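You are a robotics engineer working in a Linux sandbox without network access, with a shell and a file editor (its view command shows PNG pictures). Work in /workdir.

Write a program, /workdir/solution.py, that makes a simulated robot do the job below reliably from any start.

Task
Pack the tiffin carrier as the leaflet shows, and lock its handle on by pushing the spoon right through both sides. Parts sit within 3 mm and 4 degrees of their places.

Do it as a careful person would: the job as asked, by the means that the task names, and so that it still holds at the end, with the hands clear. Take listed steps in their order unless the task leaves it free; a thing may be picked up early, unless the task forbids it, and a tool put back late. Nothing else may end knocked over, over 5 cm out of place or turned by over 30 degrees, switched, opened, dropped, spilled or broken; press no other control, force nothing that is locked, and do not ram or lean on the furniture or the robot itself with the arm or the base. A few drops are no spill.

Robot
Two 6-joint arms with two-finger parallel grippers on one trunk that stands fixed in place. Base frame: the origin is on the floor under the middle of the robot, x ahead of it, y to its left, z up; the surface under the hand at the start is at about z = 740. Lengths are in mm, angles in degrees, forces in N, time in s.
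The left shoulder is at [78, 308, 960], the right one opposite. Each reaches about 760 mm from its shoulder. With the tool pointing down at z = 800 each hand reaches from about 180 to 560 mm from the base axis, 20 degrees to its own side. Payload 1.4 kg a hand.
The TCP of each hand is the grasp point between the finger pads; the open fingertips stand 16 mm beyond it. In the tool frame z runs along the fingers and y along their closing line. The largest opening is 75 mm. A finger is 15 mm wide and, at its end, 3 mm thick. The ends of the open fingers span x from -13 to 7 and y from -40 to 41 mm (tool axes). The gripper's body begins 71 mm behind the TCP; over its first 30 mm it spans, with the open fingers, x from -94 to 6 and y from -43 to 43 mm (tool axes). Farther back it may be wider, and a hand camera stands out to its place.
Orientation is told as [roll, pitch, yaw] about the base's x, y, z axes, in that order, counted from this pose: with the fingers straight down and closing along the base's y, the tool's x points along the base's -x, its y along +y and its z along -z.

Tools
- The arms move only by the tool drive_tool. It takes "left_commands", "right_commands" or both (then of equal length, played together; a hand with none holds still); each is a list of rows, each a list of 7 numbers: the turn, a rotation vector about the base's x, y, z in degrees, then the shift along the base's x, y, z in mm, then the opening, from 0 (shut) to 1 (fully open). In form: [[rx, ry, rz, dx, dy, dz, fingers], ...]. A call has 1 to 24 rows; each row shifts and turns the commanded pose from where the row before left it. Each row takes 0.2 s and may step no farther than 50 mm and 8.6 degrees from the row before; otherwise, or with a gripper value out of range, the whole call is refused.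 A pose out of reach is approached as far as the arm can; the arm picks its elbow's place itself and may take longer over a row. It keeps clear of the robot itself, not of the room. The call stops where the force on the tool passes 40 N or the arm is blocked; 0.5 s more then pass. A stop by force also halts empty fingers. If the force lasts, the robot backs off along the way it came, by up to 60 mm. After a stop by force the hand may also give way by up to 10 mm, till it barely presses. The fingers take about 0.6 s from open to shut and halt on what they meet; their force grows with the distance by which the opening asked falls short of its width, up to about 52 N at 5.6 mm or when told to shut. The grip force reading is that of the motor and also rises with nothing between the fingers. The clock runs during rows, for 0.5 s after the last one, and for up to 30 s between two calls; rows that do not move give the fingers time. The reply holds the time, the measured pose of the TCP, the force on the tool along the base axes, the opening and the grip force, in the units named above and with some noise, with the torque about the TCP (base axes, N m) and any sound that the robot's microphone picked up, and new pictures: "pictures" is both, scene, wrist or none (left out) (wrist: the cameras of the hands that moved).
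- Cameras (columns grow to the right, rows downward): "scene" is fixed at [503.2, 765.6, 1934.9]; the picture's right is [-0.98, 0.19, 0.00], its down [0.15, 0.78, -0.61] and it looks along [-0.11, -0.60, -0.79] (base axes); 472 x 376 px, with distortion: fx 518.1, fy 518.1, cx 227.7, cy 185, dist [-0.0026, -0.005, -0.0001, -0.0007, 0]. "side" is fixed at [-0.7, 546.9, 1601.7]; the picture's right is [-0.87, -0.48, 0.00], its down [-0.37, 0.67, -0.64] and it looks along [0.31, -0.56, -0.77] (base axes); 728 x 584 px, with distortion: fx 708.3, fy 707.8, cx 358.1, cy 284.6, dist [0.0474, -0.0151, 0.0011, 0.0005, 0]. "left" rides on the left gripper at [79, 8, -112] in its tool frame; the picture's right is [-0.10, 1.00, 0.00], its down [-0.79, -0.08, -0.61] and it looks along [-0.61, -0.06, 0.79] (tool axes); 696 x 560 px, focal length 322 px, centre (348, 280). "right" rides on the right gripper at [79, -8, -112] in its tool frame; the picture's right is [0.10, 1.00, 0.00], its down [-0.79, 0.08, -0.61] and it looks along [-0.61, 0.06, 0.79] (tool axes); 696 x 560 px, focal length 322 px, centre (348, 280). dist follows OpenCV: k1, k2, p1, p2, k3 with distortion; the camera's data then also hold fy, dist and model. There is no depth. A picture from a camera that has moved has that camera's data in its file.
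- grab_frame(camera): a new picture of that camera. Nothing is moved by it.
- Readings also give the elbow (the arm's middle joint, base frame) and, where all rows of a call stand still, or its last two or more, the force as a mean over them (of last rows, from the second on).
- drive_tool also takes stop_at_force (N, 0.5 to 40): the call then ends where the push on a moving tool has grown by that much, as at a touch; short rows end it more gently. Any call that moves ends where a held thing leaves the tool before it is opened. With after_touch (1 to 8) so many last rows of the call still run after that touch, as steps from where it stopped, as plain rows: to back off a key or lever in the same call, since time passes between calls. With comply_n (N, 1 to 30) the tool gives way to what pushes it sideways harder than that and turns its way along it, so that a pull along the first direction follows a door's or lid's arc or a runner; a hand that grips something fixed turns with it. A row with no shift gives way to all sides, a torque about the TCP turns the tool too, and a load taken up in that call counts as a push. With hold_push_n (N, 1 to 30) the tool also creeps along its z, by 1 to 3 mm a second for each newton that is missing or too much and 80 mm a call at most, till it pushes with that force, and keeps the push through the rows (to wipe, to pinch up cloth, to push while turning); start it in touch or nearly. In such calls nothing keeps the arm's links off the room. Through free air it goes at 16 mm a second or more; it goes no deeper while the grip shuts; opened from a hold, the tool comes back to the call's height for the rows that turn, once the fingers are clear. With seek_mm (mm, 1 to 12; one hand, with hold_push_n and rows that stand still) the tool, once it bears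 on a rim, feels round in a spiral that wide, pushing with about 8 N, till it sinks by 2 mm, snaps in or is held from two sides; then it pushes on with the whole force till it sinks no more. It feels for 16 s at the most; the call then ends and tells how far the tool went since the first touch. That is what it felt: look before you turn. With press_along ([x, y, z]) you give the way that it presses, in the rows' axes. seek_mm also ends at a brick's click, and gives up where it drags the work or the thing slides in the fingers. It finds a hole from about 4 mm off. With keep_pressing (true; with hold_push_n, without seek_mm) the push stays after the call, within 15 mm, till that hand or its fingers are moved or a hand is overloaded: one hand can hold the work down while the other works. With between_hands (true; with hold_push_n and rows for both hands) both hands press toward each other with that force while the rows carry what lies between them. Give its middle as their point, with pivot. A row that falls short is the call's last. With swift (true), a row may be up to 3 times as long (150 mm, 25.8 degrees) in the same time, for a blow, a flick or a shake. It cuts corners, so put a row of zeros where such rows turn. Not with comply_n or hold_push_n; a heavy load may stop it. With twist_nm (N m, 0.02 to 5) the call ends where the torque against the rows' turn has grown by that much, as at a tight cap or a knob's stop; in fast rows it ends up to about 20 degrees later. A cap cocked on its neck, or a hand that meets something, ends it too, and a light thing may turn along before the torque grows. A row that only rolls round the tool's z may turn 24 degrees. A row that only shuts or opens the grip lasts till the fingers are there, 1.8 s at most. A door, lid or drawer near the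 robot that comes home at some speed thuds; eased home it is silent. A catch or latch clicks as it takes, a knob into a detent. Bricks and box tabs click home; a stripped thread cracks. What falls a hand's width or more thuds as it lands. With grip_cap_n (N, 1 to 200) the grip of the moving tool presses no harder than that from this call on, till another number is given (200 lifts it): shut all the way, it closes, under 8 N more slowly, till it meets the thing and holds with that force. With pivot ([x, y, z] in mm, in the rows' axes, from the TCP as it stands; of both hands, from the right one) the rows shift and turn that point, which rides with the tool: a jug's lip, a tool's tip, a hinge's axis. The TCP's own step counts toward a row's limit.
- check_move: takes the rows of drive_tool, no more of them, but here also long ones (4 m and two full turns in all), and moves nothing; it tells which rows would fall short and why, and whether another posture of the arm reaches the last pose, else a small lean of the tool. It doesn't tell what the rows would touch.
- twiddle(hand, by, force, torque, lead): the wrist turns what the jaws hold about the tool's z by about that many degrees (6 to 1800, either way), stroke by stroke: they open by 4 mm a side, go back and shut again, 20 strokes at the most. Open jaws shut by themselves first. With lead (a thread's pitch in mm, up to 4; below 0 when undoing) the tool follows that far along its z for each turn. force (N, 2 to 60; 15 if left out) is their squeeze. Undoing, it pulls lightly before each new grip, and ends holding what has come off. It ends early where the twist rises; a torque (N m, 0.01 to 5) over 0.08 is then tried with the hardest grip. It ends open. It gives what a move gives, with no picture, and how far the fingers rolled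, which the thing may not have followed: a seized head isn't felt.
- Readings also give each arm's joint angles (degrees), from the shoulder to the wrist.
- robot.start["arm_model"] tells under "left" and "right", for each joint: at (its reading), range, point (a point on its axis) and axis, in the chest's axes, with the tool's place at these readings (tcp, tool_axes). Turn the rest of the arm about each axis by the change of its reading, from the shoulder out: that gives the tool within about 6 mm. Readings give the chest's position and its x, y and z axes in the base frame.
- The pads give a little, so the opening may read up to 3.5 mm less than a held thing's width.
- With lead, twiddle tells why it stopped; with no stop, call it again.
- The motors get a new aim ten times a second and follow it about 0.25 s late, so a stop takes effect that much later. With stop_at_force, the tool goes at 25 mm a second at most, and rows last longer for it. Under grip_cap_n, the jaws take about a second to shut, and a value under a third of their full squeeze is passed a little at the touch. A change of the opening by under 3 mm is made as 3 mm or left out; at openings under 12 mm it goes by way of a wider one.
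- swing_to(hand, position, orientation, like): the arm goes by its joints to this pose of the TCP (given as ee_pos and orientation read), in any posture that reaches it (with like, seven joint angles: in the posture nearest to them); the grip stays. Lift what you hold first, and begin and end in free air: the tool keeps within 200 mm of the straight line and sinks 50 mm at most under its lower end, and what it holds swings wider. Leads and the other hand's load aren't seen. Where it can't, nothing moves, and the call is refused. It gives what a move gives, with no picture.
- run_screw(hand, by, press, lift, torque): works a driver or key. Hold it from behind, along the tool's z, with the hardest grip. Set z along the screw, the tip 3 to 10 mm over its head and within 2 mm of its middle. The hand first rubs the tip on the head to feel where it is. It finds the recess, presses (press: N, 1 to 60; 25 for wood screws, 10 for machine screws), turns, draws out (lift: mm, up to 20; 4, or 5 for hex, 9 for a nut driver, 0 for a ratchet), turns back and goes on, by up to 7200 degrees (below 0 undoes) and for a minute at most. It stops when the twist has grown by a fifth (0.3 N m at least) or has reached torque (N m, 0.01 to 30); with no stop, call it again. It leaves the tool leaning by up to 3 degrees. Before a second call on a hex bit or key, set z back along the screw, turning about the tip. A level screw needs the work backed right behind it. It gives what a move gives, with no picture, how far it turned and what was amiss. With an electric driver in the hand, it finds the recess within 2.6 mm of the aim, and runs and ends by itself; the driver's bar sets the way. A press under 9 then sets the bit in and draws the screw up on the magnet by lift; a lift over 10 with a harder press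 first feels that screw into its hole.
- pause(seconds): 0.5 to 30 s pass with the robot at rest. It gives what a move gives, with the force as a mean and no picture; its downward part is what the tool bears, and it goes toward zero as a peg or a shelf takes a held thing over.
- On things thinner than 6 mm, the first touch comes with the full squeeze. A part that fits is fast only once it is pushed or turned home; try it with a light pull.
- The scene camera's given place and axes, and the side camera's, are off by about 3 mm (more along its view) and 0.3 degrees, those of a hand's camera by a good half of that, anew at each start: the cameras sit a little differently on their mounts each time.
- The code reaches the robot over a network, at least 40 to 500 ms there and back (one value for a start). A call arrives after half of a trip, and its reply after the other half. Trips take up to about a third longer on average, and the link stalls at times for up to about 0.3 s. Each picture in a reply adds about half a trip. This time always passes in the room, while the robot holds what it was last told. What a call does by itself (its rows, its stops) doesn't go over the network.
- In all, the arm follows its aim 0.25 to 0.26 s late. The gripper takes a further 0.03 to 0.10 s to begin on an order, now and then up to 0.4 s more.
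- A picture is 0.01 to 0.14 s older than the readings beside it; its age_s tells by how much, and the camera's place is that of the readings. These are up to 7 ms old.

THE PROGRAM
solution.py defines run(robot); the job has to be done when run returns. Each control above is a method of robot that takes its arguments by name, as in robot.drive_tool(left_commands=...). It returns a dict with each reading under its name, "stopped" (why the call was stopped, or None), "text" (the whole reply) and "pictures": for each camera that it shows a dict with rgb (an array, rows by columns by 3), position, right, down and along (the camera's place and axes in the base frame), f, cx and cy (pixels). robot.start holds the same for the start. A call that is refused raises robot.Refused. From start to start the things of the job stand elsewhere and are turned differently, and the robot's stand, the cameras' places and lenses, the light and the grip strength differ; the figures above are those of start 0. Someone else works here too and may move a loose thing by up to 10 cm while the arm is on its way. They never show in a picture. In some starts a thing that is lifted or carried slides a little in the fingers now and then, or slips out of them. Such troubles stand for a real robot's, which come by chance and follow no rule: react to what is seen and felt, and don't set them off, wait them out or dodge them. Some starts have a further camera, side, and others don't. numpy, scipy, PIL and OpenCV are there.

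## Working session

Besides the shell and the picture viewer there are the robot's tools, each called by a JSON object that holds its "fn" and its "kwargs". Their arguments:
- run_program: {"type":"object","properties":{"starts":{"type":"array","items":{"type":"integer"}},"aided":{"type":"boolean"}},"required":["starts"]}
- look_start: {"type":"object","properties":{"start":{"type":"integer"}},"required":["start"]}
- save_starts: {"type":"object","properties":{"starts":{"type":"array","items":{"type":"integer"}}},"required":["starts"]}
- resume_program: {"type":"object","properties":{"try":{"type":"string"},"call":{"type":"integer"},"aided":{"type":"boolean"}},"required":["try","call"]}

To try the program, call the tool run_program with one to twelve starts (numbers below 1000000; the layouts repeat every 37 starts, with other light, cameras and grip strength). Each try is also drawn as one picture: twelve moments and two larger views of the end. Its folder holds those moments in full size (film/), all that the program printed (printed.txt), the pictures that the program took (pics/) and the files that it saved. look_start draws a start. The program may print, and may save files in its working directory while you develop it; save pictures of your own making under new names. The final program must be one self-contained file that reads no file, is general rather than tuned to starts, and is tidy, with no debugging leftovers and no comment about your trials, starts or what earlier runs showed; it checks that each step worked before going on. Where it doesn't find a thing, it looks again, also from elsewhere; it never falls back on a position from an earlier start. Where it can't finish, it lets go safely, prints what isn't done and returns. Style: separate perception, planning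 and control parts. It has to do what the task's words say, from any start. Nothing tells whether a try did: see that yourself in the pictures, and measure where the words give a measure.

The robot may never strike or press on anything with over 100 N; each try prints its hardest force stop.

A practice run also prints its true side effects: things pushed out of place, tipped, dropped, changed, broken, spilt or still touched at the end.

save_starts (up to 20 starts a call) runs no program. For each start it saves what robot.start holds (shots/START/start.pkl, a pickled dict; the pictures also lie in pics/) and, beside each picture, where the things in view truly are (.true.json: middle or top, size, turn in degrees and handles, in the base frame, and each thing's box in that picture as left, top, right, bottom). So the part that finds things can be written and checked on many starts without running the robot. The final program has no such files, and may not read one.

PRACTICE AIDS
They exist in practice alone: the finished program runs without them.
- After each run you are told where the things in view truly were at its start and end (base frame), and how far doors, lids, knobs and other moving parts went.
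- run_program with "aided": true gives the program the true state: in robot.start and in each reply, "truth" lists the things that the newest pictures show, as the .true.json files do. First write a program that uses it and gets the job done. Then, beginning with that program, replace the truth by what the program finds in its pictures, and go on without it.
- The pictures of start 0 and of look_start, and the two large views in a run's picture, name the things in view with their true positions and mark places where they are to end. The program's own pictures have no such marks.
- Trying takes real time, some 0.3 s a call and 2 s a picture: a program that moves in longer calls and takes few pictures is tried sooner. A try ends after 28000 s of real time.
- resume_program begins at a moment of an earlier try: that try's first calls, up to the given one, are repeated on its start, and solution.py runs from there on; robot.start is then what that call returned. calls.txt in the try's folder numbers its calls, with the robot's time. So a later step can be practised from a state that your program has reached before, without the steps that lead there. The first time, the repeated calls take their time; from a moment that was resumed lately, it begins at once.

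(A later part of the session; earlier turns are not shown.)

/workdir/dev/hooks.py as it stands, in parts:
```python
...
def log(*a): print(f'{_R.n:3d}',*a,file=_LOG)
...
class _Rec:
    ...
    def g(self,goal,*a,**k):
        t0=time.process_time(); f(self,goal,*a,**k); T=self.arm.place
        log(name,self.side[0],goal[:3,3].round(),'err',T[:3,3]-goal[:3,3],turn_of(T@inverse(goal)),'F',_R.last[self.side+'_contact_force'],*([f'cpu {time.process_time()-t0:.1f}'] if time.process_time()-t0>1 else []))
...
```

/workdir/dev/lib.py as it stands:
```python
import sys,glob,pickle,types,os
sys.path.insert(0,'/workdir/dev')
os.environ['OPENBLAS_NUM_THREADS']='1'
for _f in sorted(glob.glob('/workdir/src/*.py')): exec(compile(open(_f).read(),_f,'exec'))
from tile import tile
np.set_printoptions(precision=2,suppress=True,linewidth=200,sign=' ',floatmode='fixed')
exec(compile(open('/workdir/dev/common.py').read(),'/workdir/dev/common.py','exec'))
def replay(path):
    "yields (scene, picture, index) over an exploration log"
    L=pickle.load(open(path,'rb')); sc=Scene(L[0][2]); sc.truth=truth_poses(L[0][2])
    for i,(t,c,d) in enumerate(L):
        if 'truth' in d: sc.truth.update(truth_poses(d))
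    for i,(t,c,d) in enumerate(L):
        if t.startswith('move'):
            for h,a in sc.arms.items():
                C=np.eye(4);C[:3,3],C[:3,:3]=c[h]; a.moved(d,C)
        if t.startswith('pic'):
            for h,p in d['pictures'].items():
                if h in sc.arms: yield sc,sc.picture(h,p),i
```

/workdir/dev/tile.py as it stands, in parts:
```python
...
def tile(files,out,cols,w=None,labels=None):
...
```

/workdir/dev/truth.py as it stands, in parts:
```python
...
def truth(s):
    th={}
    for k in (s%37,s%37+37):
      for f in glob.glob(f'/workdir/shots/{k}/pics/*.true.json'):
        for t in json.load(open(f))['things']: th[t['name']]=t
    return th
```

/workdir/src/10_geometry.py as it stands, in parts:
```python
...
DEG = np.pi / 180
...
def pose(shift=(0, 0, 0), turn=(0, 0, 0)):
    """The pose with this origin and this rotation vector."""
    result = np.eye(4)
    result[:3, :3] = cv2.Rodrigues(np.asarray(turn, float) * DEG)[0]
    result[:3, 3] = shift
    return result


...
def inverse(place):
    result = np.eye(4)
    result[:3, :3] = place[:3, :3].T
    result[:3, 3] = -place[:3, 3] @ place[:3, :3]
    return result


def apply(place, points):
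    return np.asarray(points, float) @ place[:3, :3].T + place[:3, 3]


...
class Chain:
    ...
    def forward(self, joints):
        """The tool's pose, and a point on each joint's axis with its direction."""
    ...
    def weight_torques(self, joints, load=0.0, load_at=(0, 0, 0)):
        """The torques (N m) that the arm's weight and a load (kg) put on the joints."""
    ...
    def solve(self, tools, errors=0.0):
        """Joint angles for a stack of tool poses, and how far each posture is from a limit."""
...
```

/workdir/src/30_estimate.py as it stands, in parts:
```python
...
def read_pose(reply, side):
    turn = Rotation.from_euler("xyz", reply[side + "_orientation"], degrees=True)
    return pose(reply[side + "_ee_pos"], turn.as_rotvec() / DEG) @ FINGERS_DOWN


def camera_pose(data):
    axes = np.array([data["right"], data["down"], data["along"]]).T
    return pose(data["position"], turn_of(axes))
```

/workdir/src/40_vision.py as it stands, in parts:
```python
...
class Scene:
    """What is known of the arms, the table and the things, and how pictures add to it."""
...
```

View /workdir/start0/pics/000_side.png

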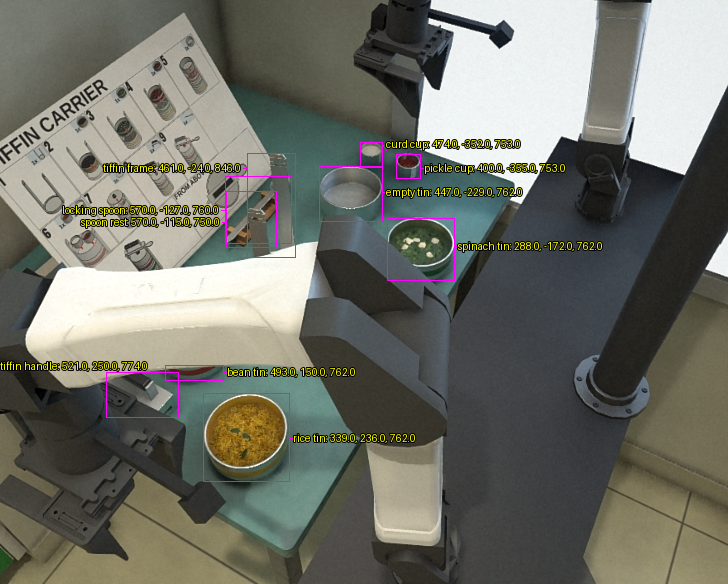

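```bash
cd /workdir && ls runs/011_start4 runs/011_start4/film v | head -80; cat runs/011_start4/log.txt | cut -c1-220
```

```text
runs/011_start4:
calls.txt
film
film.png
log.txt
pics
printed.txt
rec.pkl
solution.py

runs/011_start4/film:
00_0s.png
01_17s.png
02_32s.png
03_46s.png
04_57s.png
05_73s.png
06_79s.png
07_92s.png
08_107s.png
09_126s.png
10_142s.png
11_157s.png

v:
a.png
b.png
  1 slide l [  269.0   330.0  1001.0] err [-0.4 -0.3  2.6] [ 0.2 -0.5  0.1] F [1.7, 0.6, 0.2]
  3 look r pick 0.97 spin 0.91 lid 0.66 bean 0.52
  5 look r bean 0.69
  7 look r spin 0.88 lid 0.75 bean 0.58
 10 look l lid 0.73 rice 0.83 spin 0.90 bean 0.86 pick 0.87
 12 look l bean 0.86
 14 look l lid 0.78 bean 0.89 spin 0.91 pick 0.84
 15 {'rice tin': '0.3', 'bean tin': '0.2', 'spinach tin': '0.6', 'lid': '0.4', 'empty tin': '0.5', 'frame': '0.5/1', 'pickle cup': '0.2', 'curd cup': '0.6', 'handle': '0.5/-0', 'rest': '0.8/0', 'spoon': '0.7/0', 'leaflet
 15 rice tin [(np.float64(22.108103816434554), 1, 10, np.int64(270), 200), (np.float64(30.041665514593454), -1, 20, np.int64(50), 170), (np.float64(30.544126164375186), 1, 20, np.int64(270), 190)]
 17 travel l [ 304.0  241.0  844.0] err [ 0.1 -0.1 -0.4] [-0.0  0.2  0.5] F [-0.1, 0.2, 1.9]
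 18 look l rice 0.83 lid 0.69 bean 0.81 hand 0.65 leaf 0.65 spoo 0.51
 19 slide l [ 304.0  238.0  806.0] err [ 0.9  1.6  0.1] [ 0.2  0.2  0.1] F [-0.2, -1.1, 1.5]
 20 look l rice 0.79 lid 0.72 bean 0.83 hand 0.66 rest 0.45 leaf 0.69 spoo 0.44
 21 slide l [ 304.0  237.0  784.0] err [ 0.1  1.1 -0.8] [ 0.2  0.3  0.1] F [-0.1, 0.9, 1.7]
 22 look l rice 0.72 lid 0.71 bean 0.83 hand 0.60 rest 0.42 spoo 0.53
 23 ease l [ 304.0  239.0  784.0] err [ 0.6  0.9  0.7] [ 0.0  0.1  0.1] F [0.1, -0.3, 1.0]
 24 look l rice 0.70 lid 0.67 bean 0.74 hand 0.59 rest 0.41 leaf 0.65 spoo 0.38
 25 fingers l 0 -> 3.6 57.9
 26 look l rice 0.79 bean 0.81 hand 0.58 rest 0.35 leaf 0.66 spoo 0.42
 26 inhand [ 0.9 -1.6 -0.7  0.2  0.0  0.4] ('rice tin', [265.0, 231.0, 762.0], -68.0, 0, [740.0, 784.0])
 27 slide l [ 303.0  245.0  834.0] err [ 1.0 -0.1 -1.9] [ 0.0 -0.3 -0.1] F [0.0, -1.7, -5.6]
 28 look l rice 0.81 bean 0.83 hand 0.65 fram 0.52 rest 0.60 leaf 0.69 spoo 0.42
 28 inhand [ 0.8 -1.7 -1.3  0.5 -0.1  0.6] ('rice tin', [267.0, 234.0, 809.0], -68.0, 1, [786.0, 833.0]) 0.4237699695243919
 29 travel l [ 509.0    9.0  815.0] err [-16.3   6.1 -10.4] [ 1.2  0.0 -0.4] F [-3.5, 1.1, 0.2]
 30 look l bean 0.14 rice 0.85 empt 0.44 pick 0.50 curd 0.68 fram 0.35
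 30 entry rel [ 10.5 -49.6  14.1   0.6  -1.3  -1.0] ('rice tin', [450.0, -5.0, 779.0], -47.0, 1, [755.0, 802.0]) ([398.0, -22.0, 846.0], -88.0)
 31 ease l [ 496.0   11.0  807.0] err [ -6.5   9.4 -15.4] [ 1.2  0.5  0.1] F [2.4, -1.7, -3.7]
 32 look l bean 0.07 rice 0.49 empt 0.71 pick 0.53 fram 0.37
 32 entry rel [  6.7 -54.9   9.7  -0.2  -0.7   0.1] ('rice tin', [455.0, -9.0, 775.0], -47.0, 0, [753.0, 797.0]) ([398.0, -22.0, 846.0], -88.0)
 33 slide l [ 456.0    9.0  807.0] err [ 0.8 -0.5 -5.8] [ 0.2 -0.2  0.1] F [7.3, -5.7, -2.4]
 34 look l bean 0.10 rice 0.84 pick 0.11 fram 0.11
 34 mid rel [  2.8 -16.7  12.8   0.5  -0.8   0.2] ('rice tin', [423.0, -18.0, 777.0], -47.0, 1, [754.0, 800.0]) ([398.0, -22.0, 846.0], -88.0)
 35 slide l [ 436.0    8.0  803.0] err [ 0.4  1.1 -7.5] [ 0.1  0.1  0.1] F [4.8, -4.5, -4.6]
 36 look l bean 0.13 rice 0.60 spin 0.25 fram 0.40
 36 hover rel [ 1.7 -6.3 11.5 -0.3  0.1  0.9] ('rice tin', [405.0, -19.0, 775.0], -47.0, 0, [752.0, 797.0]) ([398.0, -21.0, 846.0], -88.0)
 37 ease l [ 436.0    8.0  800.0] err [-2.6  1.8 -6.0] [ 0.5  0.2  0.2] F [-2.5, 2.3, -2.8]
 38 look l bean 0.13 rice 0.66 spin 0.44 curd 0.00 fram 0.42
 38 hover rel [ 1.7  0.7 11.7 -0.0 -0.2  0.3] ('rice tin', [398.0, -19.0, 774.0], -47.0, 1, [752.0, 797.0]) ([398.0, -21.0, 846.0], -87.0)
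 39 ease l [ 436.0    7.0  800.0] err [-1.4  0.9 -5.2] [ 0.3  0.1 -0.3] F [4.2, -4.0, -3.4]
 40 look l bean 0.06 rice 0.73 spin 0.53 fram 0.41
 40 hover rel [ 1.3  1.2 10.5  0.2 -0.2 -0.1] ('rice tin', [398.0, -20.0, 773.0], -48.0, 1, [750.0, 795.0]) ([398.0, -21.0, 846.0], -87.0)
 41 ease l [ 436.0    7.0  793.0] err [ 0.5  1.1 -0.6] [-0.1  0.2 -0.1] F [0.6, -1.0, -2.6]
 42 look l bean 0.08 rice 0.72 spin 0.48 fram 0.41
 42 down rel [ 0.2 -0.2  8.1  0.1  0.2 -0.3] ('rice tin', [399.0, -20.0, 770.0], -48.0, 0, [748.0, 793.0]) ([398.0, -20.0, 846.0], -87.0)
 43 fingers l 16 -> 16.6 0.0
 44 look l bean 0.11 rice 0.59 fram 0.46
 44 open rel [-0.5  0.3  7.3  0.4  0.7 -0.3] ('rice tin', [399.0, -20.0, 770.0], -48.0, 0, [748.0, 792.0]) ([398.0, -20.0, 846.0], -87.0)
 45 slide l [ 435.0   11.0  838.0] err [-3.2 -2.0  3.6] [-0.0 -0.1 -0.2] F [0.7, -0.8, -1.9]
 46 look l bean 0.09 rice 0.76 spin 0.71 curd 0.05 fram 0.37 leaf 0.68
 46 done rel [-0.6  0.2  7.0 -0.0  0.6 -0.1] ('rice tin', [399.0, -20.0, 770.0], -48.0, 0, [748.0, 792.0]) ([398.0, -20.0, 846.0], -87.0)
 48 travel l [  269.0   330.0  1001.0] err [-3.8 -3.6  5.9] [-0.2 -0.3 -0.0] F [2.3, -0.2, 1.3]
 48 spinach tin [(np.float64(17.73690565639237), 1, 0, np.int64(20), 20), (np.float64(20.247589393947855), 1, 10, np.int64(310), 20), (np.float64(20.338269537860555), -1, 10, np.int64(100), -20)]
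 49 travel r [233.0 -53.0 844.0] err [ 0.2  2.0 -0.2] [-0.0 -0.3  0.0] F [-1.4, -2.6, 0.3]
 50 look r spin 0.87 pick 0.83 lid 0.73 empt 0.75 rest 0.59 spoo 0.39
 51 slide r [232.0 -53.0 806.0] err [ 1.2 -0.8  0.7] [-0.3 -0.2  0.1] F [-0.8, 0.3, 1.9]
 52 look r spin 0.84 pick 0.81 lid 0.74 empt 0.67 spoo 0.55
 53 slide r [233.0 -53.0 784.0] err [-1.3 -1.0 -0.0] [-0.1  0.0  0.0] F [0.9, -0.9, 0.9]
 54 look r spin 0.83 pick 0.84 lid 0.70 empt 0.59 hand 0.27 spoo 0.37
 55 ease r [233.0 -53.0 784.0] err [ 0.0 -0.8 -0.1] [-0.2 -0.0  0.1] F [-0.5, -1.2, 0.5]
 56 look r spin 0.82 pick 0.83 lid 0.70 empt 0.54 spoo 0.37
 57 fingers r 0 -> 4.0 57.7
 58 look r spin 0.89 pick 0.85 lid 0.71 empt 0.63 spoo 0.36
 58 inhand [ 2.0 -0.9  0.6  0.5 -0.2  4.9] ('spinach tin', [265.0, -105.0, 762.0], -78.0, 0, [740.0, 784.0])
 59 slide r [233.0 -54.0 834.0] err [ 0.9  0.5 -1.9] [ 0.2  0.0  0.0] F [0.2, -0.1, -4.7]
 60 look r spin 0.87 pick 0.86 lid 0.74 empt 0.74 rest 0.57 spoo 0.52
 60 inhand [ 2.0 -1.1  0.7  1.2 -0.5  4.9] ('spinach tin', [266.0, -103.0, 809.0], -78.0, 1, [786.0, 832.0]) 1.2594816829028652
 61 travel r [269.0 -39.0 853.0] err [-3.3 -2.5 -4.8] [-0.7  1.6 -0.3] F [-1.6, -2.8, -3.1]
 62 look r spin 0.88 rice 0.93 fram 0.47 hand 0.49
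 62 entry rel [-4.6 80.8 63.7  1.9  0.2 -0.3] ('spinach tin', [318.0, -26.0, 825.0], 7.0, 2, [802.0, 849.0]) ([398.0, -20.0, 846.0], -87.0)
 63 ease r [284.0 -38.0 846.0] err [-5.2 -1.1 -4.8] [-0.4  1.5  0.3] F [-0.6, -0.4, -2.6]
 64 look r spin 0.89 rice 0.92 bean 0.15 fram 0.52 hand 0.53
 64 entry rel [-1.6 66.4 55.8  1.6 -0.0  0.0] ('spinach tin', [332.0, -23.0, 818.0], 8.0, 1, [794.0, 841.0]) ([398.0, -20.0, 846.0], -87.0)
 65 slide r [324.0 -36.0 846.0] err [-1.5 -0.4 -0.7] [-0.1  0.8  0.1] F [-1.4, -1.9, -1.9]
 66 look r spin 0.91 bean 0.01 fram 0.48 hand 0.48
 66 mid rel [-0.2 22.2 61.0  0.6 -0.2  0.1] ('spinach tin', [376.0, -21.0, 823.0], 8.0, 1, [800.0, 845.0]) ([398.0, -20.0, 846.0], -87.0)
 67 slide r [344.0 -35.0 842.0] err [ 0.1 -2.1 -1.2] [-0.2  0.8  0.2] F [-2.7, -2.5, -2.2]
 68 look r spin 0.66 fram 0.64
 68 hover rel [-2.0  1.4 56.5  0.5 -0.0 -0.9] ('spinach tin', [397.0, -22.0, 818.0], 8.0, 1, [795.0, 841.0]) ([398.0, -20.0, 846.0], -87.0)
 69 ease r [343.0 -37.0 839.0] err [-1.6 -1.0 -2.5] [-0.1  0.8 -0.0] F [-0.5, -0.6, -2.5]
 70 look r spin 0.77 fram 0.65
 70 hover rel [-1.9  2.8 52.1  0.7 -0.1 -0.2] ('spinach tin', [396.0, -22.0, 814.0], 9.0, 1, [791.0, 837.0]) ([398.0, -20.0, 846.0], -87.0)
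 71 ease r [343.0 -37.0 839.0] err [-1.3 -1.2 -2.4] [-0.2  0.6  0.1] F [1.4, 2.1, -2.4]
 72 look r spin 0.77 fram 0.65
 72 hover rel [-1.7  2.8 52.0  0.5  0.1  0.1] ('spinach tin', [395.0, -22.0, 814.0], 9.0, 1, [791.0, 837.0]) ([398.0, -21.0, 846.0], -87.0)
 73 ease r [343.0 -37.0 832.0] err [ 0.4  0.9  1.4] [ 0.1  0.1  0.1] F [0.8, 1.1, -2.6]
 74 look r spin 0.78 fram 0.69
 74 down rel [ 0.4  0.5 49.4  0.4 -0.3 -0.0] ('spinach tin', [398.0, -20.0, 811.0], 9.0, 0, [789.0, 834.0]) ([398.0, -21.0, 846.0], -87.0)
 75 fingers r 16 -> 15.8 0.1
 76 look r spin 0.69 rice 0.48 lid 0.57 fram 0.69
 76 open rel [ 0.5 -0.5 46.1  0.3 -0.3  0.1] ('spinach tin', [398.0, -21.0, 809.0], 9.0, 0, [787.0, 831.0]) ([398.0, -21.0, 846.0], -87.0)
 77 slide r [343.0 -37.0 879.0] err [ 3.2  2.0  3.8] [ 0.9 -1.0 -0.1] F [0.1, 0.1, -1.7]
 78 look r spin 0.74 lid 0.66 bean 0.06 fram 0.67 hand 0.40
 78 done rel [ 0.7 -0.3 45.9  0.7 -0.6  0.3] ('spinach tin', [398.0, -21.0, 809.0], 9.0, 0, [787.0, 831.0]) ([398.0, -21.0, 846.0], -87.0)
 79 travel r [ 259.0 -300.0 1001.0] err [ 1.3 -0.9  3.4] [-0.6 -1.7 -0.2] F [-0.7, -0.1, -1.4]
 79 bean tin [(np.float64(16.796419993589673), -1, 10, np.int64(250), 155), (np.float64(17.448505955602762), -1, 0, np.int64(240), 150), (np.float64(20.13437440088405), -1, 20, np.int64(310), 170)]
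 79 Traceback (most recent call last):
  File "solution.py", line 1309, in run
    try: _run(_R)
         ~~~~^^^^
  File "solution.py", line 1251, in run
    h.opening=20; h.travel(backed_off(pick(),60)); look()
                  ~~~~~~~~^^^^^^^^^^^^^^^^^^^^^^^
  File "solution.py", line 1297, in g
    t0=time.process_time(); f(self,goal,*a,**k); T=self.arm.place
                            ~^^^^^^^^^^^^^^^^^^
  File "solution.py", line 1140, in travel
    self.follow(Workspace(self.scene, self.side, ignored).route(self.arm.place, goal, balls))
                ~~~~~~~~~~~~~~~~~~~~~~~~~~~~~~~~~~~~~~~~~~~~~~~^^^^^^^^^^^^^^^^^^^^^^^^^^^^^
  File "solution.py", line 1047, in route
    raise Trouble("there is no clear way for the hand")
<run_path>.Trouble: there is no clear way for the hand

 79 END sim 157.2 real 188 cpu 13
```

```bash
cd /workdir && cat dev/tile.py dev/truth.py dev/det1.py; ls shots/3 shots/3/pics; cat shots/3/pics/*scene.true.json | head -c 3000; ls runs/010_start3 runs/010_start3/pics
```

```text
import sys,cv2,numpy as np
def tile(files,out,cols,w=None,labels=None):
    ims=[cv2.imread(f) if isinstance(f,str) else f for f in files]
    if w is None: w=ims[0].shape[1]
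    h=int(ims[0].shape[0]*w/ims[0].shape[1])
    o=[]
    for i,m in enumerate(ims):
        m=cv2.resize(m,(w,h),interpolation=cv2.INTER_AREA if w<m.shape[1] else cv2.INTER_CUBIC)
        if labels: cv2.putText(m,str(labels[i]),(4,16),0,0.5,(0,255,255),1)
        o.append(m)
    while len(o)%cols: o.append(np.zeros_like(o[0]))
    cv2.imwrite(out,np.vstack([np.hstack(o[i:i+cols]) for i in range(0,len(o),cols)]))
if __name__=='__main__':
    out,cols,w=sys.argv[1],int(sys.argv[2]),int(sys.argv[3])
    fs=sys.argv[4:]
    tile(fs,out,cols,w,['/'.join(f.replace('pics/','').split('/')[-2:])[:-4] for f in fs])
import json,glob
def truth(s):
    th={}
    for k in (s%37,s%37+37):
      for f in glob.glob(f'/workdir/shots/{k}/pics/*.true.json'):
        for t in json.load(open(f))['things']: th[t['name']]=t
    return th
from lib import *
import time
from multiprocessing import Pool
cv2.setNumThreads(1)
def one(path):
  seen=set(); t0=time.time(); pics=[]
  for sc,pic,i in replay(path):
    if pic.arm.side not in seen: sc.calibrate(pic); seen.add(pic.arm.side)
    m=sc.observe(pic)
    for n in LANDMARKS:
        if not sc.things[n].found: sc.search([pic],sc.things[n])
    sc.keep(pic); pics.append(pic)
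    if len(sys.argv)>1: print(i,{k[:4]:round(float(v),2) for k,v in m.items() if v is not None},sc.belief.mean[pic.arm.offset])
  sc.measure_table(pics); ev={}
  for n,t in sc.things.items():
      if not t.found: ev[n]=sc.search(pics,t)
  G=gauge(sc,sc.truth)
  print(path[14:16],round(time.time()-t0),sc.table[0].astype(int),np.diff(sc.table,axis=0)[0].astype(int),*[f'{k[:4]} {v}'+(f'({ev[k]:.1f})' if k in ev else '') for k,v in errors(sc,sc.truth,G).items()])
  if len(sys.argv)>1: tile([overlay(sc,p) for p in pics],'v/a.png',2,900)
Pool(2).map(one,sorted(glob.glob(f'runs/010_start{sys.argv[1] if len(sys.argv)>1 else "*"}/log.pkl')))
shots/3:
pics
start.pkl

shots/3/pics:
000_left.json
000_left.png
000_left.true.json
000_right.json
000_right.png
000_right.true.json
000_scene.json
000_scene.png
000_scene.true.json
000_side.json
000_side.png
000_side.true.json
{"time_s": 0.0, "things": [{"name": "tiffin frame", "centre": [403.0, -142.0, 846.0], "size": [116.0, 114.0, 212.0], "yaw": -95.0, "tilt": 0, "foot_top_z": [740.0, 952.0], "box": [188, 109, 233, 207]}, {"name": "rice tin", "centre": [295.0, 146.0, 762.0], "size": [106.0, 106.0, 44.0], "yaw": -6.0, "tilt": 0, "foot_top_z": [740.0, 784.0], "box": [283, 235, 335, 286]}, {"name": "spinach tin", "centre": [247.0, -231.0, 762.0], "size": [106.0, 106.0, 44.0], "yaw": -94.0, "tilt": 0, "foot_top_z": [740.0, 784.0], "box": [231, 121, 269, 158]}, {"name": "bean tin", "centre": [490.0, 28.0, 762.0], "size": [106.0, 106.0, 44.0], "yaw": -65.0, "tilt": 0, "foot_top_z": [740.0, 784.0], "box": [179, 224, 229, 275]}, {"name": "empty tin", "centre": [486.0, -413.0, 762.0], "size": [106.0, 106.0, 44.0], "yaw": 144.0, "tilt": 0, "foot_top_z": [740.0, 784.0], "box": [125, 104, 165, 141]}, {"name": "curd cup", "centre": [236.0, -398.0, 753.0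], "size": [43.0, 43.0, 26.0], "yaw": -87.0, "tilt": 0, "foot_top_z": [740.0, 766.0], "box": [221, 96, 235, 112]}, {"name": "pickle cup", "centre": [291.0, -108.0, 753.0], "size": [43.0, 43.0, 26.0], "yaw": 81.0, "tilt": 0, "foot_top_z": [740.0, 766.0], "box": [248, 170, 265, 188]}, {"name": "tiffin lid", "centre": [275.0, 4.0, 753.0], "size": [106.0, 106.0, 26.0], "yaw": -88.0, "tilt": 0, "foot_top_z": [740.0, 766.0], "box": [261, 194, 306, 232]}, {"name": "tiffin handle", "centre": [640.0, 170.0, 774.0], "size": [124.0, 32.0, 69.0], "yaw": 25.0, "tilt": 0, "foot_top_z": [740.0, 809.0], "box": [130, 307, 190, 373]}, {"name": "locking spoon", "centre": [530.0, -217.0, 760.0], "size": [182.0, 31.0, 8.0], "yaw": -100.0, "tilt": 0, "foot_top_z": [756.0, 764.0], "box": [142, 151, 160, 207]}, {"name": "spoon rest", "centre": [532.0, -205.0, 750.0], "size": [120.0, 36.0, 20.0], "yaw": -100.0, "tilt": 0, "foot_top_z": [740.0, 760.0], "box": [143, 164, 165, 207]}]}runs/010_start3:
calls.txt
film
film.png
log.pkl
moves.txt
pics
printed.txt
solution.py

runs/010_start3/pics:
000_left.json
000_left.png
000_right.json
000_right.png
000_scene.json
000_scene.png
000_side.json
000_side.png
003_right.json
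003_right.png
006_right.json
006_right.png
008_right.json
008_right.png
012_left.json
012_left.png
014_left.json
014_left.png
017_left.json
017_left.png
```

```bash
cd /workdir && cat > dev/leaf.py <<'E'
from lib import *
import json
from truth import truth
ims=[];lab=[]
for run in sorted(glob.glob('/workdir/runs/010_start*')):
    s=int(run.split('start')[1]); t=truth(s).get('tiffin leaflet')
    if t is None:
        L=pickle.load(open(run+'/log.pkl','rb')); t=[x for _,_,d in L for x in d.get('truth',[]) if x['name']=='tiffin leaflet'][0]
    P=pose([*t['centre'][:2],740],(0,0,t['yaw']))
    C=apply(P,[(-210,38,265),(210,38,265),(210,-96,4.5),(-210,-96,4.5)])
    u,v=np.meshgrid(np.linspace(0,1,600),np.linspace(0,1,420)); X=C[0]+u[...,None]*(C[1]-C[0])+v[...,None]*(C[3]-C[0])
    best=None
    for f in glob.glob(run+'/pics/*.json'):
        j=json.load(open(f)); 
        if 'camera' in j and isinstance(j['camera'],dict): j=j['camera']
        Y=apply(inverse(camera_pose(j)),X); im=cv2.imread(f[:-4]+'png'); px=Y[...,:2]/Y[...,2:]*j['f']+[j['cx'],j['cy']]
        ok=((px>0)&(px<im.shape[1::-1])).all(-1).mean(); sc=ok**3*j['f']/Y[...,2].mean()
        if best is None or sc>best[0]: best=sc,cv2.remap(im,px[...,0].astype('f4'),px[...,1].astype('f4'),cv2.INTER_CUBIC)
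    ims.append(best[1]);lab.append(s)
tile(ims,'/workdir/v/a.png',4,450,lab)
E
cd dev && python3 leaf.py
```

```text
(no output)
```

View /workdir/v/a.png

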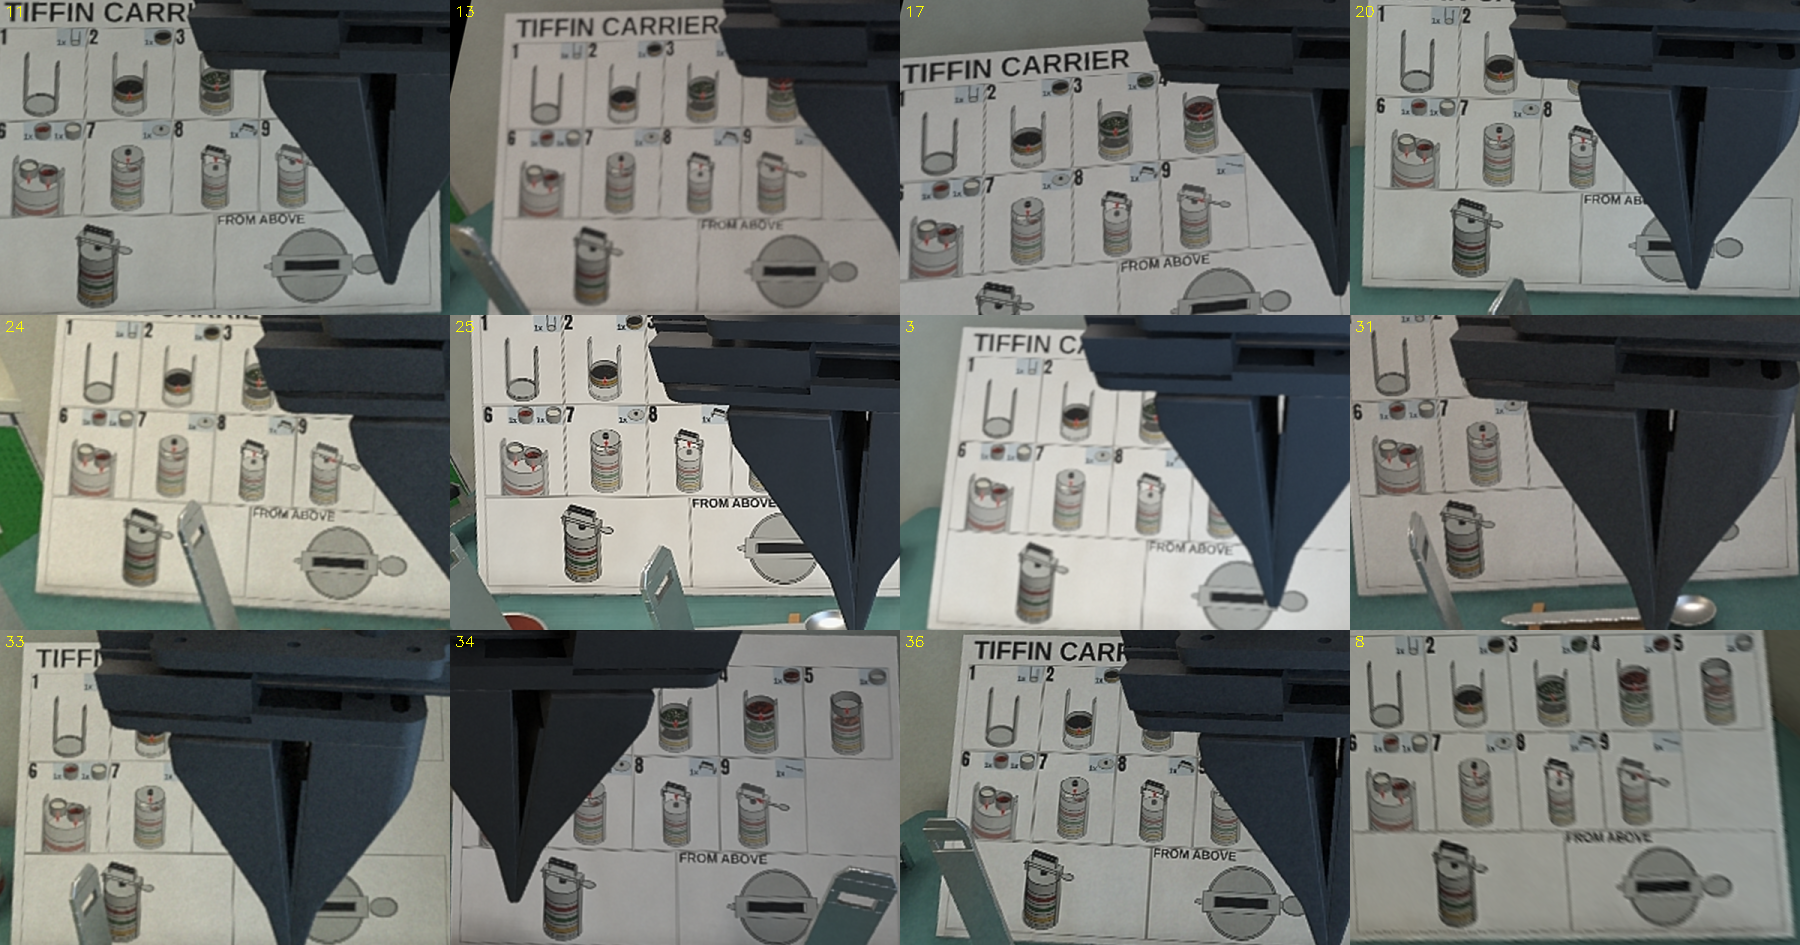

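```bash
cd /workdir && cat > dev/fric.py <<'E'
from lib import *
def series(run):
    calls,looks=pickle.load(open(run+'/rec.pkl','rb')); st=calls[0][2]; sc=Scene(st)
    C={s:read_pose(st,s) for s in sc.arms}; Q={s:sc.arms[s].joints for s in sc.arms}; out=[]
    for i,(k,kw,d) in enumerate(calls):
        if k!='drive_tool': continue
        for s,a in sc.arms.items():
            rows=kw.get(s+'_commands')
            if not rows: continue
            cs=[C[s]]
            for r in rows:
                T=pose(turn=r[:3])@C[s]; T[:3,3]=C[s][:3,3]+r[3:6]; C[s]=T; cs.append(T)
            cs=a.chain.solve(np.array(cs))[0]; q=a.chain.solve(read_pose(d,s)[None])[0][0]
            tool,p,ax=a.chain.forward(q); F=np.array(d[s+'_contact_force']); M=np.array(d[s+'_torque'])
            tau=np.array([ax[j]@(M+np.cross(tool[:3,3]-p[j],F)/1000) for j in range(6)])
            out.append(dict(n=i,side=s,cs=cs,q=q,q0=Q[s],tau=tau,g=a.chain.weight_torques(q),w=d[s+'_gripper_width'],chain=a.chain,stopped=d['stopped'])); Q[s]=q
    return out
if __name__=='__main__':
    S=series(sys.argv[1])
    E=np.array([o['q']-o['cs'][-1] for o in S]); T=np.array([o['tau'] for o in S])
    print('deg/Nm',[np.polyfit(E[:,j],T[:,j],1)[0].round(3)**-1 for j in range(6)],[np.corrcoef(E[:,j],T[:,j])[0,1].round(2) for j in range(6)])
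    for o,e in zip(S,E): print(o['n'],o['side'][0],len(o['cs'])-1,o['w'],'dq',o['q']-o['q0'],'e',e,'g',o['g'][1:4].round(1))
E
cd dev && python3 fric.py ../runs/011_start4
```

```text
deg/Nm [np.float64(11.76470588235294), np.float64(4.672897196261682), np.float64(3.003003003003003), np.float64(8.403361344537815), np.float64(7.575757575757575), np.float64(10.869565217391305)] [np.float64(0.1), np.float64(0.31), np.float64(0.38), np.float64(0.11), np.float64(0.57), np.float64(0.41)]
1 l 9 74.9 dq [-50.87 -24.73  18.52  -0.45   0.20 -50.41] e [ 0.28  0.30  0.57 -0.52  0.59  0.54] g [ 4.10  5.40  0.40]
2 r 4 74.9 dq [ -9.92 -20.02  18.85  -3.01   1.20  -9.83] e [ 0.52  0.79 -0.52  0.68 -0.28  0.74] g [ 3.70  5.40  0.30]
4 r 7 74.9 dq [ -0.77  24.99 -23.97 -11.66   2.36   1.77] e [ 0.43 -0.58  0.70  0.18 -0.49  0.06] g [ 7.70  5.70  0.60]
6 r 12 74.9 dq [ 30.36  -6.03   7.89  -3.59  -7.33 -30.30] e [-0.17 -0.51  0.68 -0.42  0.38  0.37] g [ 6.90  5.80  0.70]
8 r 11 74.9 dq [-32.25 -18.33  16.71  10.51   5.57  21.92] e [ 0.43  0.46 -0.23 -0.37 -0.60 -0.41] g [ 3.90  5.50  0.40]
9 l 9 74.9 dq [46.46 11.57 -9.81 -0.30  3.40 40.99] e [-0.24 -0.55  0.80 -0.88 -0.44 -0.57] g [ 5.80  5.40  0.40]
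11 l 7 74.9 dq [-15.72  17.55 -20.74  -7.05   4.71  -8.08] e [ 0.05 -0.25  0.05  0.62 -0.68  0.38] g [ 8.60  5.70  0.70]
13 l 11 74.9 dq [ 15.66  -2.73   4.01  -1.78 -11.25 -42.71] e [-0.51 -1.03  1.02 -0.95  0.35  0.14] g [ 8.20  5.70  0.70]
15 l 12 74.9 dq [-46.15 -25.08  26.39   7.87   4.87  13.12] e [ 0.31  0.60 -0.47 -0.65 -0.32 -0.08] g [ 4.30  5.40  0.40]
16 l 24 19.8 dq [ 14.12   4.09  15.71 -18.64  -6.14 -32.94] e [-0.05 -0.18 -0.61  0.32  0.70  0.63] g [ 4.80  5.30  0.40]
17 l 23 19.8 dq [ 10.32   8.50  10.02 -16.77  -3.11 -31.60] e [-0.19 -0.47 -0.40  0.34  0.24  0.84] g [ 5.30  4.60  0.30]
19 l 5 19.8 dq [ 0.57  5.68  4.04 -9.81  0.45 -0.33] e [-0.49 -0.45 -0.64  0.75 -0.35  0.01] g [ 5.70  4.10  0.30]
21 l 4 19.8 dq [ 0.66  3.95  1.98 -6.04 -0.26  0.68] e [-0.33 -0.36 -0.49  0.55  0.32 -0.41] g [ 5.90  3.80  0.30]
23 l 11 19.8 dq [-0.07 -0.50 -0.00  0.11  0.04 -0.11] e [-0.14  0.09  0.01  0.12 -0.04 -0.10] g [ 5.80  3.80  0.30]
25 l 2 3.6 dq [ 0.10  0.09 -0.02  0.18  0.12  0.05] e [-0.05  0.18 -0.00  0.29  0.08 -0.04] g [ 5.80  3.80  0.30]
27 l 6 3.6 dq [-1.09 -8.17 -4.57 12.70 -0.02 -1.07] e [ 0.11  1.17  0.91 -1.23  0.12  0.22] g [ 5.40  4.50  0.30]
29 l 21 3.6 dq [  17.68   70.41 -111.62   36.28    4.18   38.97] e [ 0.23 -2.82  6.08 -2.56  0.35 -0.21] g [ 13.70   5.50   0.50]
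31 l 11 3.2 dq [ 0.03  4.08 -6.59  2.51  0.06  0.81] e [-0.14  1.92 -0.36 -0.07  0.54 -0.19] g [ 13.80   5.50   0.50]
33 l 6 3.2 dq [  2.98 -18.76  35.23 -17.78  -0.11   2.75] e [-0.15  1.96 -0.49 -0.07  0.99 -0.35] g [ 13.00   5.60   0.50]
35 l 5 3.2 dq [ 1.33 -4.93 10.89 -5.77 -0.08  1.19] e [-0.29  1.94 -0.15 -0.42  0.64 -0.52] g [ 12.50   5.50   0.50]
37 l 11 3.2 dq [ 0.43 -0.56  1.50 -0.27 -0.03 -0.13] e [-0.02  0.59  0.78 -0.76  0.56  0.08] g [ 12.40   5.40   0.50]
39 l 11 3.2 dq [-0.02  0.36 -0.43  0.28 -0.21 -0.43] e [-0.01  0.73  0.88 -1.09  0.53 -0.15] g [ 12.40   5.40   0.50]
41 l 11 3.2 dq [-0.11  0.43 -0.26 -0.25 -0.30 -0.20] e [-0.10  0.75  0.40 -0.66  0.25 -0.32] g [ 12.50   5.40   0.50]
43 l 2 16.6 dq [-0.02 -0.00 -0.02  0.02 -0.00 -0.02] e [-0.11  0.74  0.39 -0.64  0.25 -0.34] g [ 12.50   5.40   0.50]
45 l 5 16.6 dq [-0.27 -4.15 -3.46  7.40 -0.03 -0.15] e [ 0.33  0.94  1.25 -1.07  0.46  0.32] g [ 12.20   5.50   0.50]
47 l 24 16.6 dq [-22.59 -34.87  33.65   3.19   3.01  23.36] e [ 0.16  0.78 -0.60 -0.41 -0.50 -0.53] g [ 8.10  5.50  0.40]
48 l 16 16.6 dq [-20.85 -27.21  15.26  12.99   2.40   2.62] e [ 0.46  0.60 -0.74 -0.14  0.64  0.65] g [ 4.10  5.40  0.40]
49 r 16 19.8 dq [ 51.38  32.35   2.64 -29.94   0.06  31.39] e [ 0.02 -0.55  0.46  0.26  0.64 -0.09] g [ 7.80  4.70  0.30]
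51 r 4 19.8 dq [ 0.29  3.37  4.29 -8.07  0.06 -0.62] e [-0.22 -0.73 -0.43  0.63  0.77  0.24] g [ 7.90  4.40  0.30]
53 r 4 19.8 dq [ 0.07  2.84  1.77 -4.79 -0.33  0.36] e [-0.02 -0.90  0.00  0.32  0.44 -0.21] g [ 8.00  4.10  0.30]
55 r 11 19.8 dq [ 0.01  0.04 -0.32  0.24  0.12 -0.19] e [-0.01  0.10  0.25 -0.08  0.08 -0.12] g [ 8.10  4.10  0.30]
57 r 2 4.0 dq [ 0.11 -0.04 -0.00 -0.09  0.19  0.11] e [ 0.10  0.06  0.25 -0.17  0.27 -0.01] g [ 8.10  4.20  0.30]
59 r 6 4.0 dq [-0.23 -6.40 -3.84 10.02 -0.01 -0.24] e [-0.00  1.25  0.89 -1.10 -0.06  0.01] g [ 7.70  4.70  0.30]
61 r 17 4.0 dq [  6.46   2.22  -7.55   5.63  -0.61 -79.10] e [ 0.03  0.15  0.61  0.18 -0.30  0.39] g [ 8.30  4.90  0.30]
63 r 11 4.0 dq [-1.48  2.23 -1.47 -1.11  0.24 -1.89] e [ 0.08  0.68  0.47  0.14 -0.87 -0.19] g [ 8.50  4.90  0.30]
65 r 7 4.0 dq [-5.02  4.54 -7.92  2.91  0.45 -5.05] e [ 0.16 -0.10  0.63  0.09 -1.36  0.04] g [ 9.30  5.00  0.30]
67 r 5 4.0 dq [-2.56  3.03 -3.74  0.84 -0.09 -2.57] e [-0.04 -0.07  0.69  0.06 -1.23 -0.28] g [ 9.70  5.00  0.30]
69 r 11 4.0 dq [ 0.07  0.08  0.77 -0.86 -0.28 -0.71] e [-0.07  0.80  0.39  0.22 -0.78 -0.25] g [ 9.60  5.00  0.30]
71 r 11 4.0 dq [ 0.12 -0.06  0.08 -0.02  0.22 -0.10] e [-0.08  0.98  0.47  0.25 -0.77 -0.35] g [ 9.60  5.00  0.30]
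73 r 11 4.0 dq [ 0.09  0.32  0.20 -1.13  0.12  0.20] e [-0.07  0.87  0.03  0.50 -0.74 -0.35] g [ 9.70  5.00  0.30]
75 r 2 15.8 dq [ 0.02  0.02 -0.06  0.04  0.00  0.02] e [-0.05  0.89 -0.03  0.53 -0.74 -0.33] g [ 9.70  5.00  0.30]
77 r 5 15.8 dq [-0.29 -4.45 -4.77  7.91  0.10 -0.17] e [ 0.03  1.09  0.74 -0.85 -0.37 -0.03] g [ 9.40  5.30  0.40]
79 r 22 15.8 dq [-49.18 -42.46  21.14  18.10   1.12  58.72] e [ 0.50  0.56  0.72 -0.71 -0.39 -0.32] g [ 3.60  5.50  0.50]
```

```bash
cd /workdir && cat > dev/lay.py <<'E'
from lib import *
from truth import truth
T=pickle.load(open('/workdir/dev/tables.pkl','rb'))
for s in range(37):
    t=truth(s); g=lambda n:(tuple(int(v) for v in (*t[n]['centre'][:2],t[n]['yaw'])) if n in t else None)
    sp=t.get('locking spoon'); r=''
    if sp:
        P=apply(pose(sp['centre'],(0,0,sp['yaw'])),(41,0,0))[:2]-(60,-300); r=f"r{np.hypot(*P):.0f} a{(sp['yaw']+180-np.arctan2(P[1],P[0])/DEG):.0f}"
    print(s,'fr',g('tiffin frame'),'sp',g('locking spoon'),r,'h',g('tiffin handle'),'lid',g('tiffin lid') and g('tiffin lid')[:2],'lf',g('tiffin leaflet'))
print(T[0])
E
cd dev; python3 lay.py
```

```text
0 fr (461, -24, -72) sp (570, -127, -90) r527 a75 h (521, 250, 178) lid (307, 43) lf (709, -32, -91)
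1 fr (448, -23, -83) sp (517, -200, -119) r442 a53 h (568, 269, 172) lid (302, 107) lf (715, -23, -87)
2 fr (467, -58, -92) sp (563, -182, -89) r510 a82 h (533, 218, -179) lid (316, -19) lf None
3 fr (403, -142, -95) sp (530, -217, -100) r465 a75 h (640, 170, 25) lid (275, 4) lf None
4 fr (399, -22, -89) sp (544, -165, -88) r494 a81 h (448, 239, 30) lid (260, 84) lf (679, -41, -91)
5 fr (526, 7, -90) sp (629, -136, -95) r579 a73 h (568, 265, -158) lid (383, 16) lf None
6 fr (462, -30, -80) sp (572, -119, -86) r534 a79 h (429, 247, -93) lid (311, 30) lf None
7 fr (386, -87, -96) sp (507, -187, -101) r445 a70 h (565, 163, -12) lid (230, -134) lf (663, -182, -88)
8 fr (462, -107, -82) sp (584, -189, -91) r528 a81 h (507, 167, 43) lid (320, -62) lf None
9 fr (417, -12, -98) sp (535, -121, -90) r495 a74 h (560, 246, -144) lid (264, 85) lf (681, -56, -92)
10 fr (464, 2, -87) sp (562, -182, -97) r503 a74 h (593, 230, 101) lid (301, 97) lf (714, -87, -89)
11 fr (409, -141, -109) sp (526, -211, -82) r474 a92 h (521, -12, -95) lid (257, -22) lf (678, -131, -92)
12 fr (395, -39, 92) sp (534, -110, -85) r500 a78 h (454, 273, -8) lid (253, 56) lf None
13 fr (411, -29, 164) sp (523, -113, -86) r488 a77 h (576, 234, 22) lid (242, 110) lf (667, -64, -92)
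14 fr (502, -61, -99) sp (620, -177, -90) r566 a82 h (570, 223, -11) lid (352, 52) lf None
15 fr (514, -91, -91) sp (620, -286, -87) r563 a96 h (591, 155, 175) lid (363, -39) lf None
16 fr (453, -72, -95) sp (555, -110, -90) r517 a73 h (562, 202, -9) lid (311, -49) lf None
17 fr (398, -142, 99) sp (510, -230, -90) r451 a86 h (365, 75, -106) lid (249, -65) lf (672, -82, -90)
18 fr (402, -17, -92) sp (529, -135, -92) r484 a73 h (656, 233, 151) lid (264, 71) lf (675, -85, -89)
19 fr (502, -17, -99) sp (639, -145, -93) r588 a76 h (647, 241, 89) lid (344, 83) lf None
20 fr (415, -154, -96) sp (516, -289, -93) r455 a91 h (427, 144, -8) lid (259, -28) lf (668, -170, -88)
21 fr (438, -68, -85) sp (556, -127, -90) r513 a75 h (536, 217, 19) lid (277, -15) lf None
22 fr (510, -121, -104) sp (620, -213, -89) r563 a86 h (512, 161, -6) lid (343, -34) lf None
23 fr (500, -12, -77) sp (637, -142, -95) r585 a73 h (614, 103, -89) lid (336, -162) lf None
24 fr (510, -62, -80) sp (615, -181, -87) r563 a85 h (522, 225, 41) lid (340, -23) lf None
25 fr (455, -141, -94) sp (559, -189, -84) r508 a88 h (662, 177, 162) lid (476, 157) lf (708, -116, -89)
26 fr (471, -133, -92) sp (567, -204, -91) r509 a83 h (440, 133, -18) lid (310, -45) lf None
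27 fr (418, -100, -93) sp (536, -230, -89) r478 a88 h (500, 166, -173) lid (207, -35) lf (681, -116, -91)
28 fr (518, -85, -97) sp (623, -124, -92) r578 a74 h (522, 230, 149) lid (355, -75) lf None
29 fr (403, -79, -95) sp (521, -133, -89) r479 a76 h (588, 186, 7) lid (227, -19) lf (660, -127, -89)
30 fr (405, -101, -88) sp (517, -239, -86) r460 a91 h (584, 149, 102) lid (260, -18) lf None
31 fr (460, -123, -73) sp (572, -249, -87) r514 a92 h (718, 96, 134) lid (312, -130) lf None
32 fr (420, -167, 86) sp (522, -211, -87) r467 a87 h (506, 163, 159) lid (294, -12) lf (666, -103, -90)
33 fr (476, -126, -93) sp (575, -224, -91) r515 a85 h (534, 128, -106) lid (322, -39) lf None
34 fr (394, -3, 162) sp (522, -131, -89) r480 a76 h (433, 286, -1) lid (243, 21) lf (664, -22, -90)
35 fr (455, -2, -100) sp (587, -111, -91) r547 a73 h (567, 288, -2) lid (300, 20) lf None
36 fr (453, -67, 6) sp (552, -176, -92) r498 a78 h (662, 221, -156) lid (293, 100) lf (711, -100, -90)
(np.float64(120.0), np.float64(858.0), np.float64(-441.0), np.float64(459.0))
```

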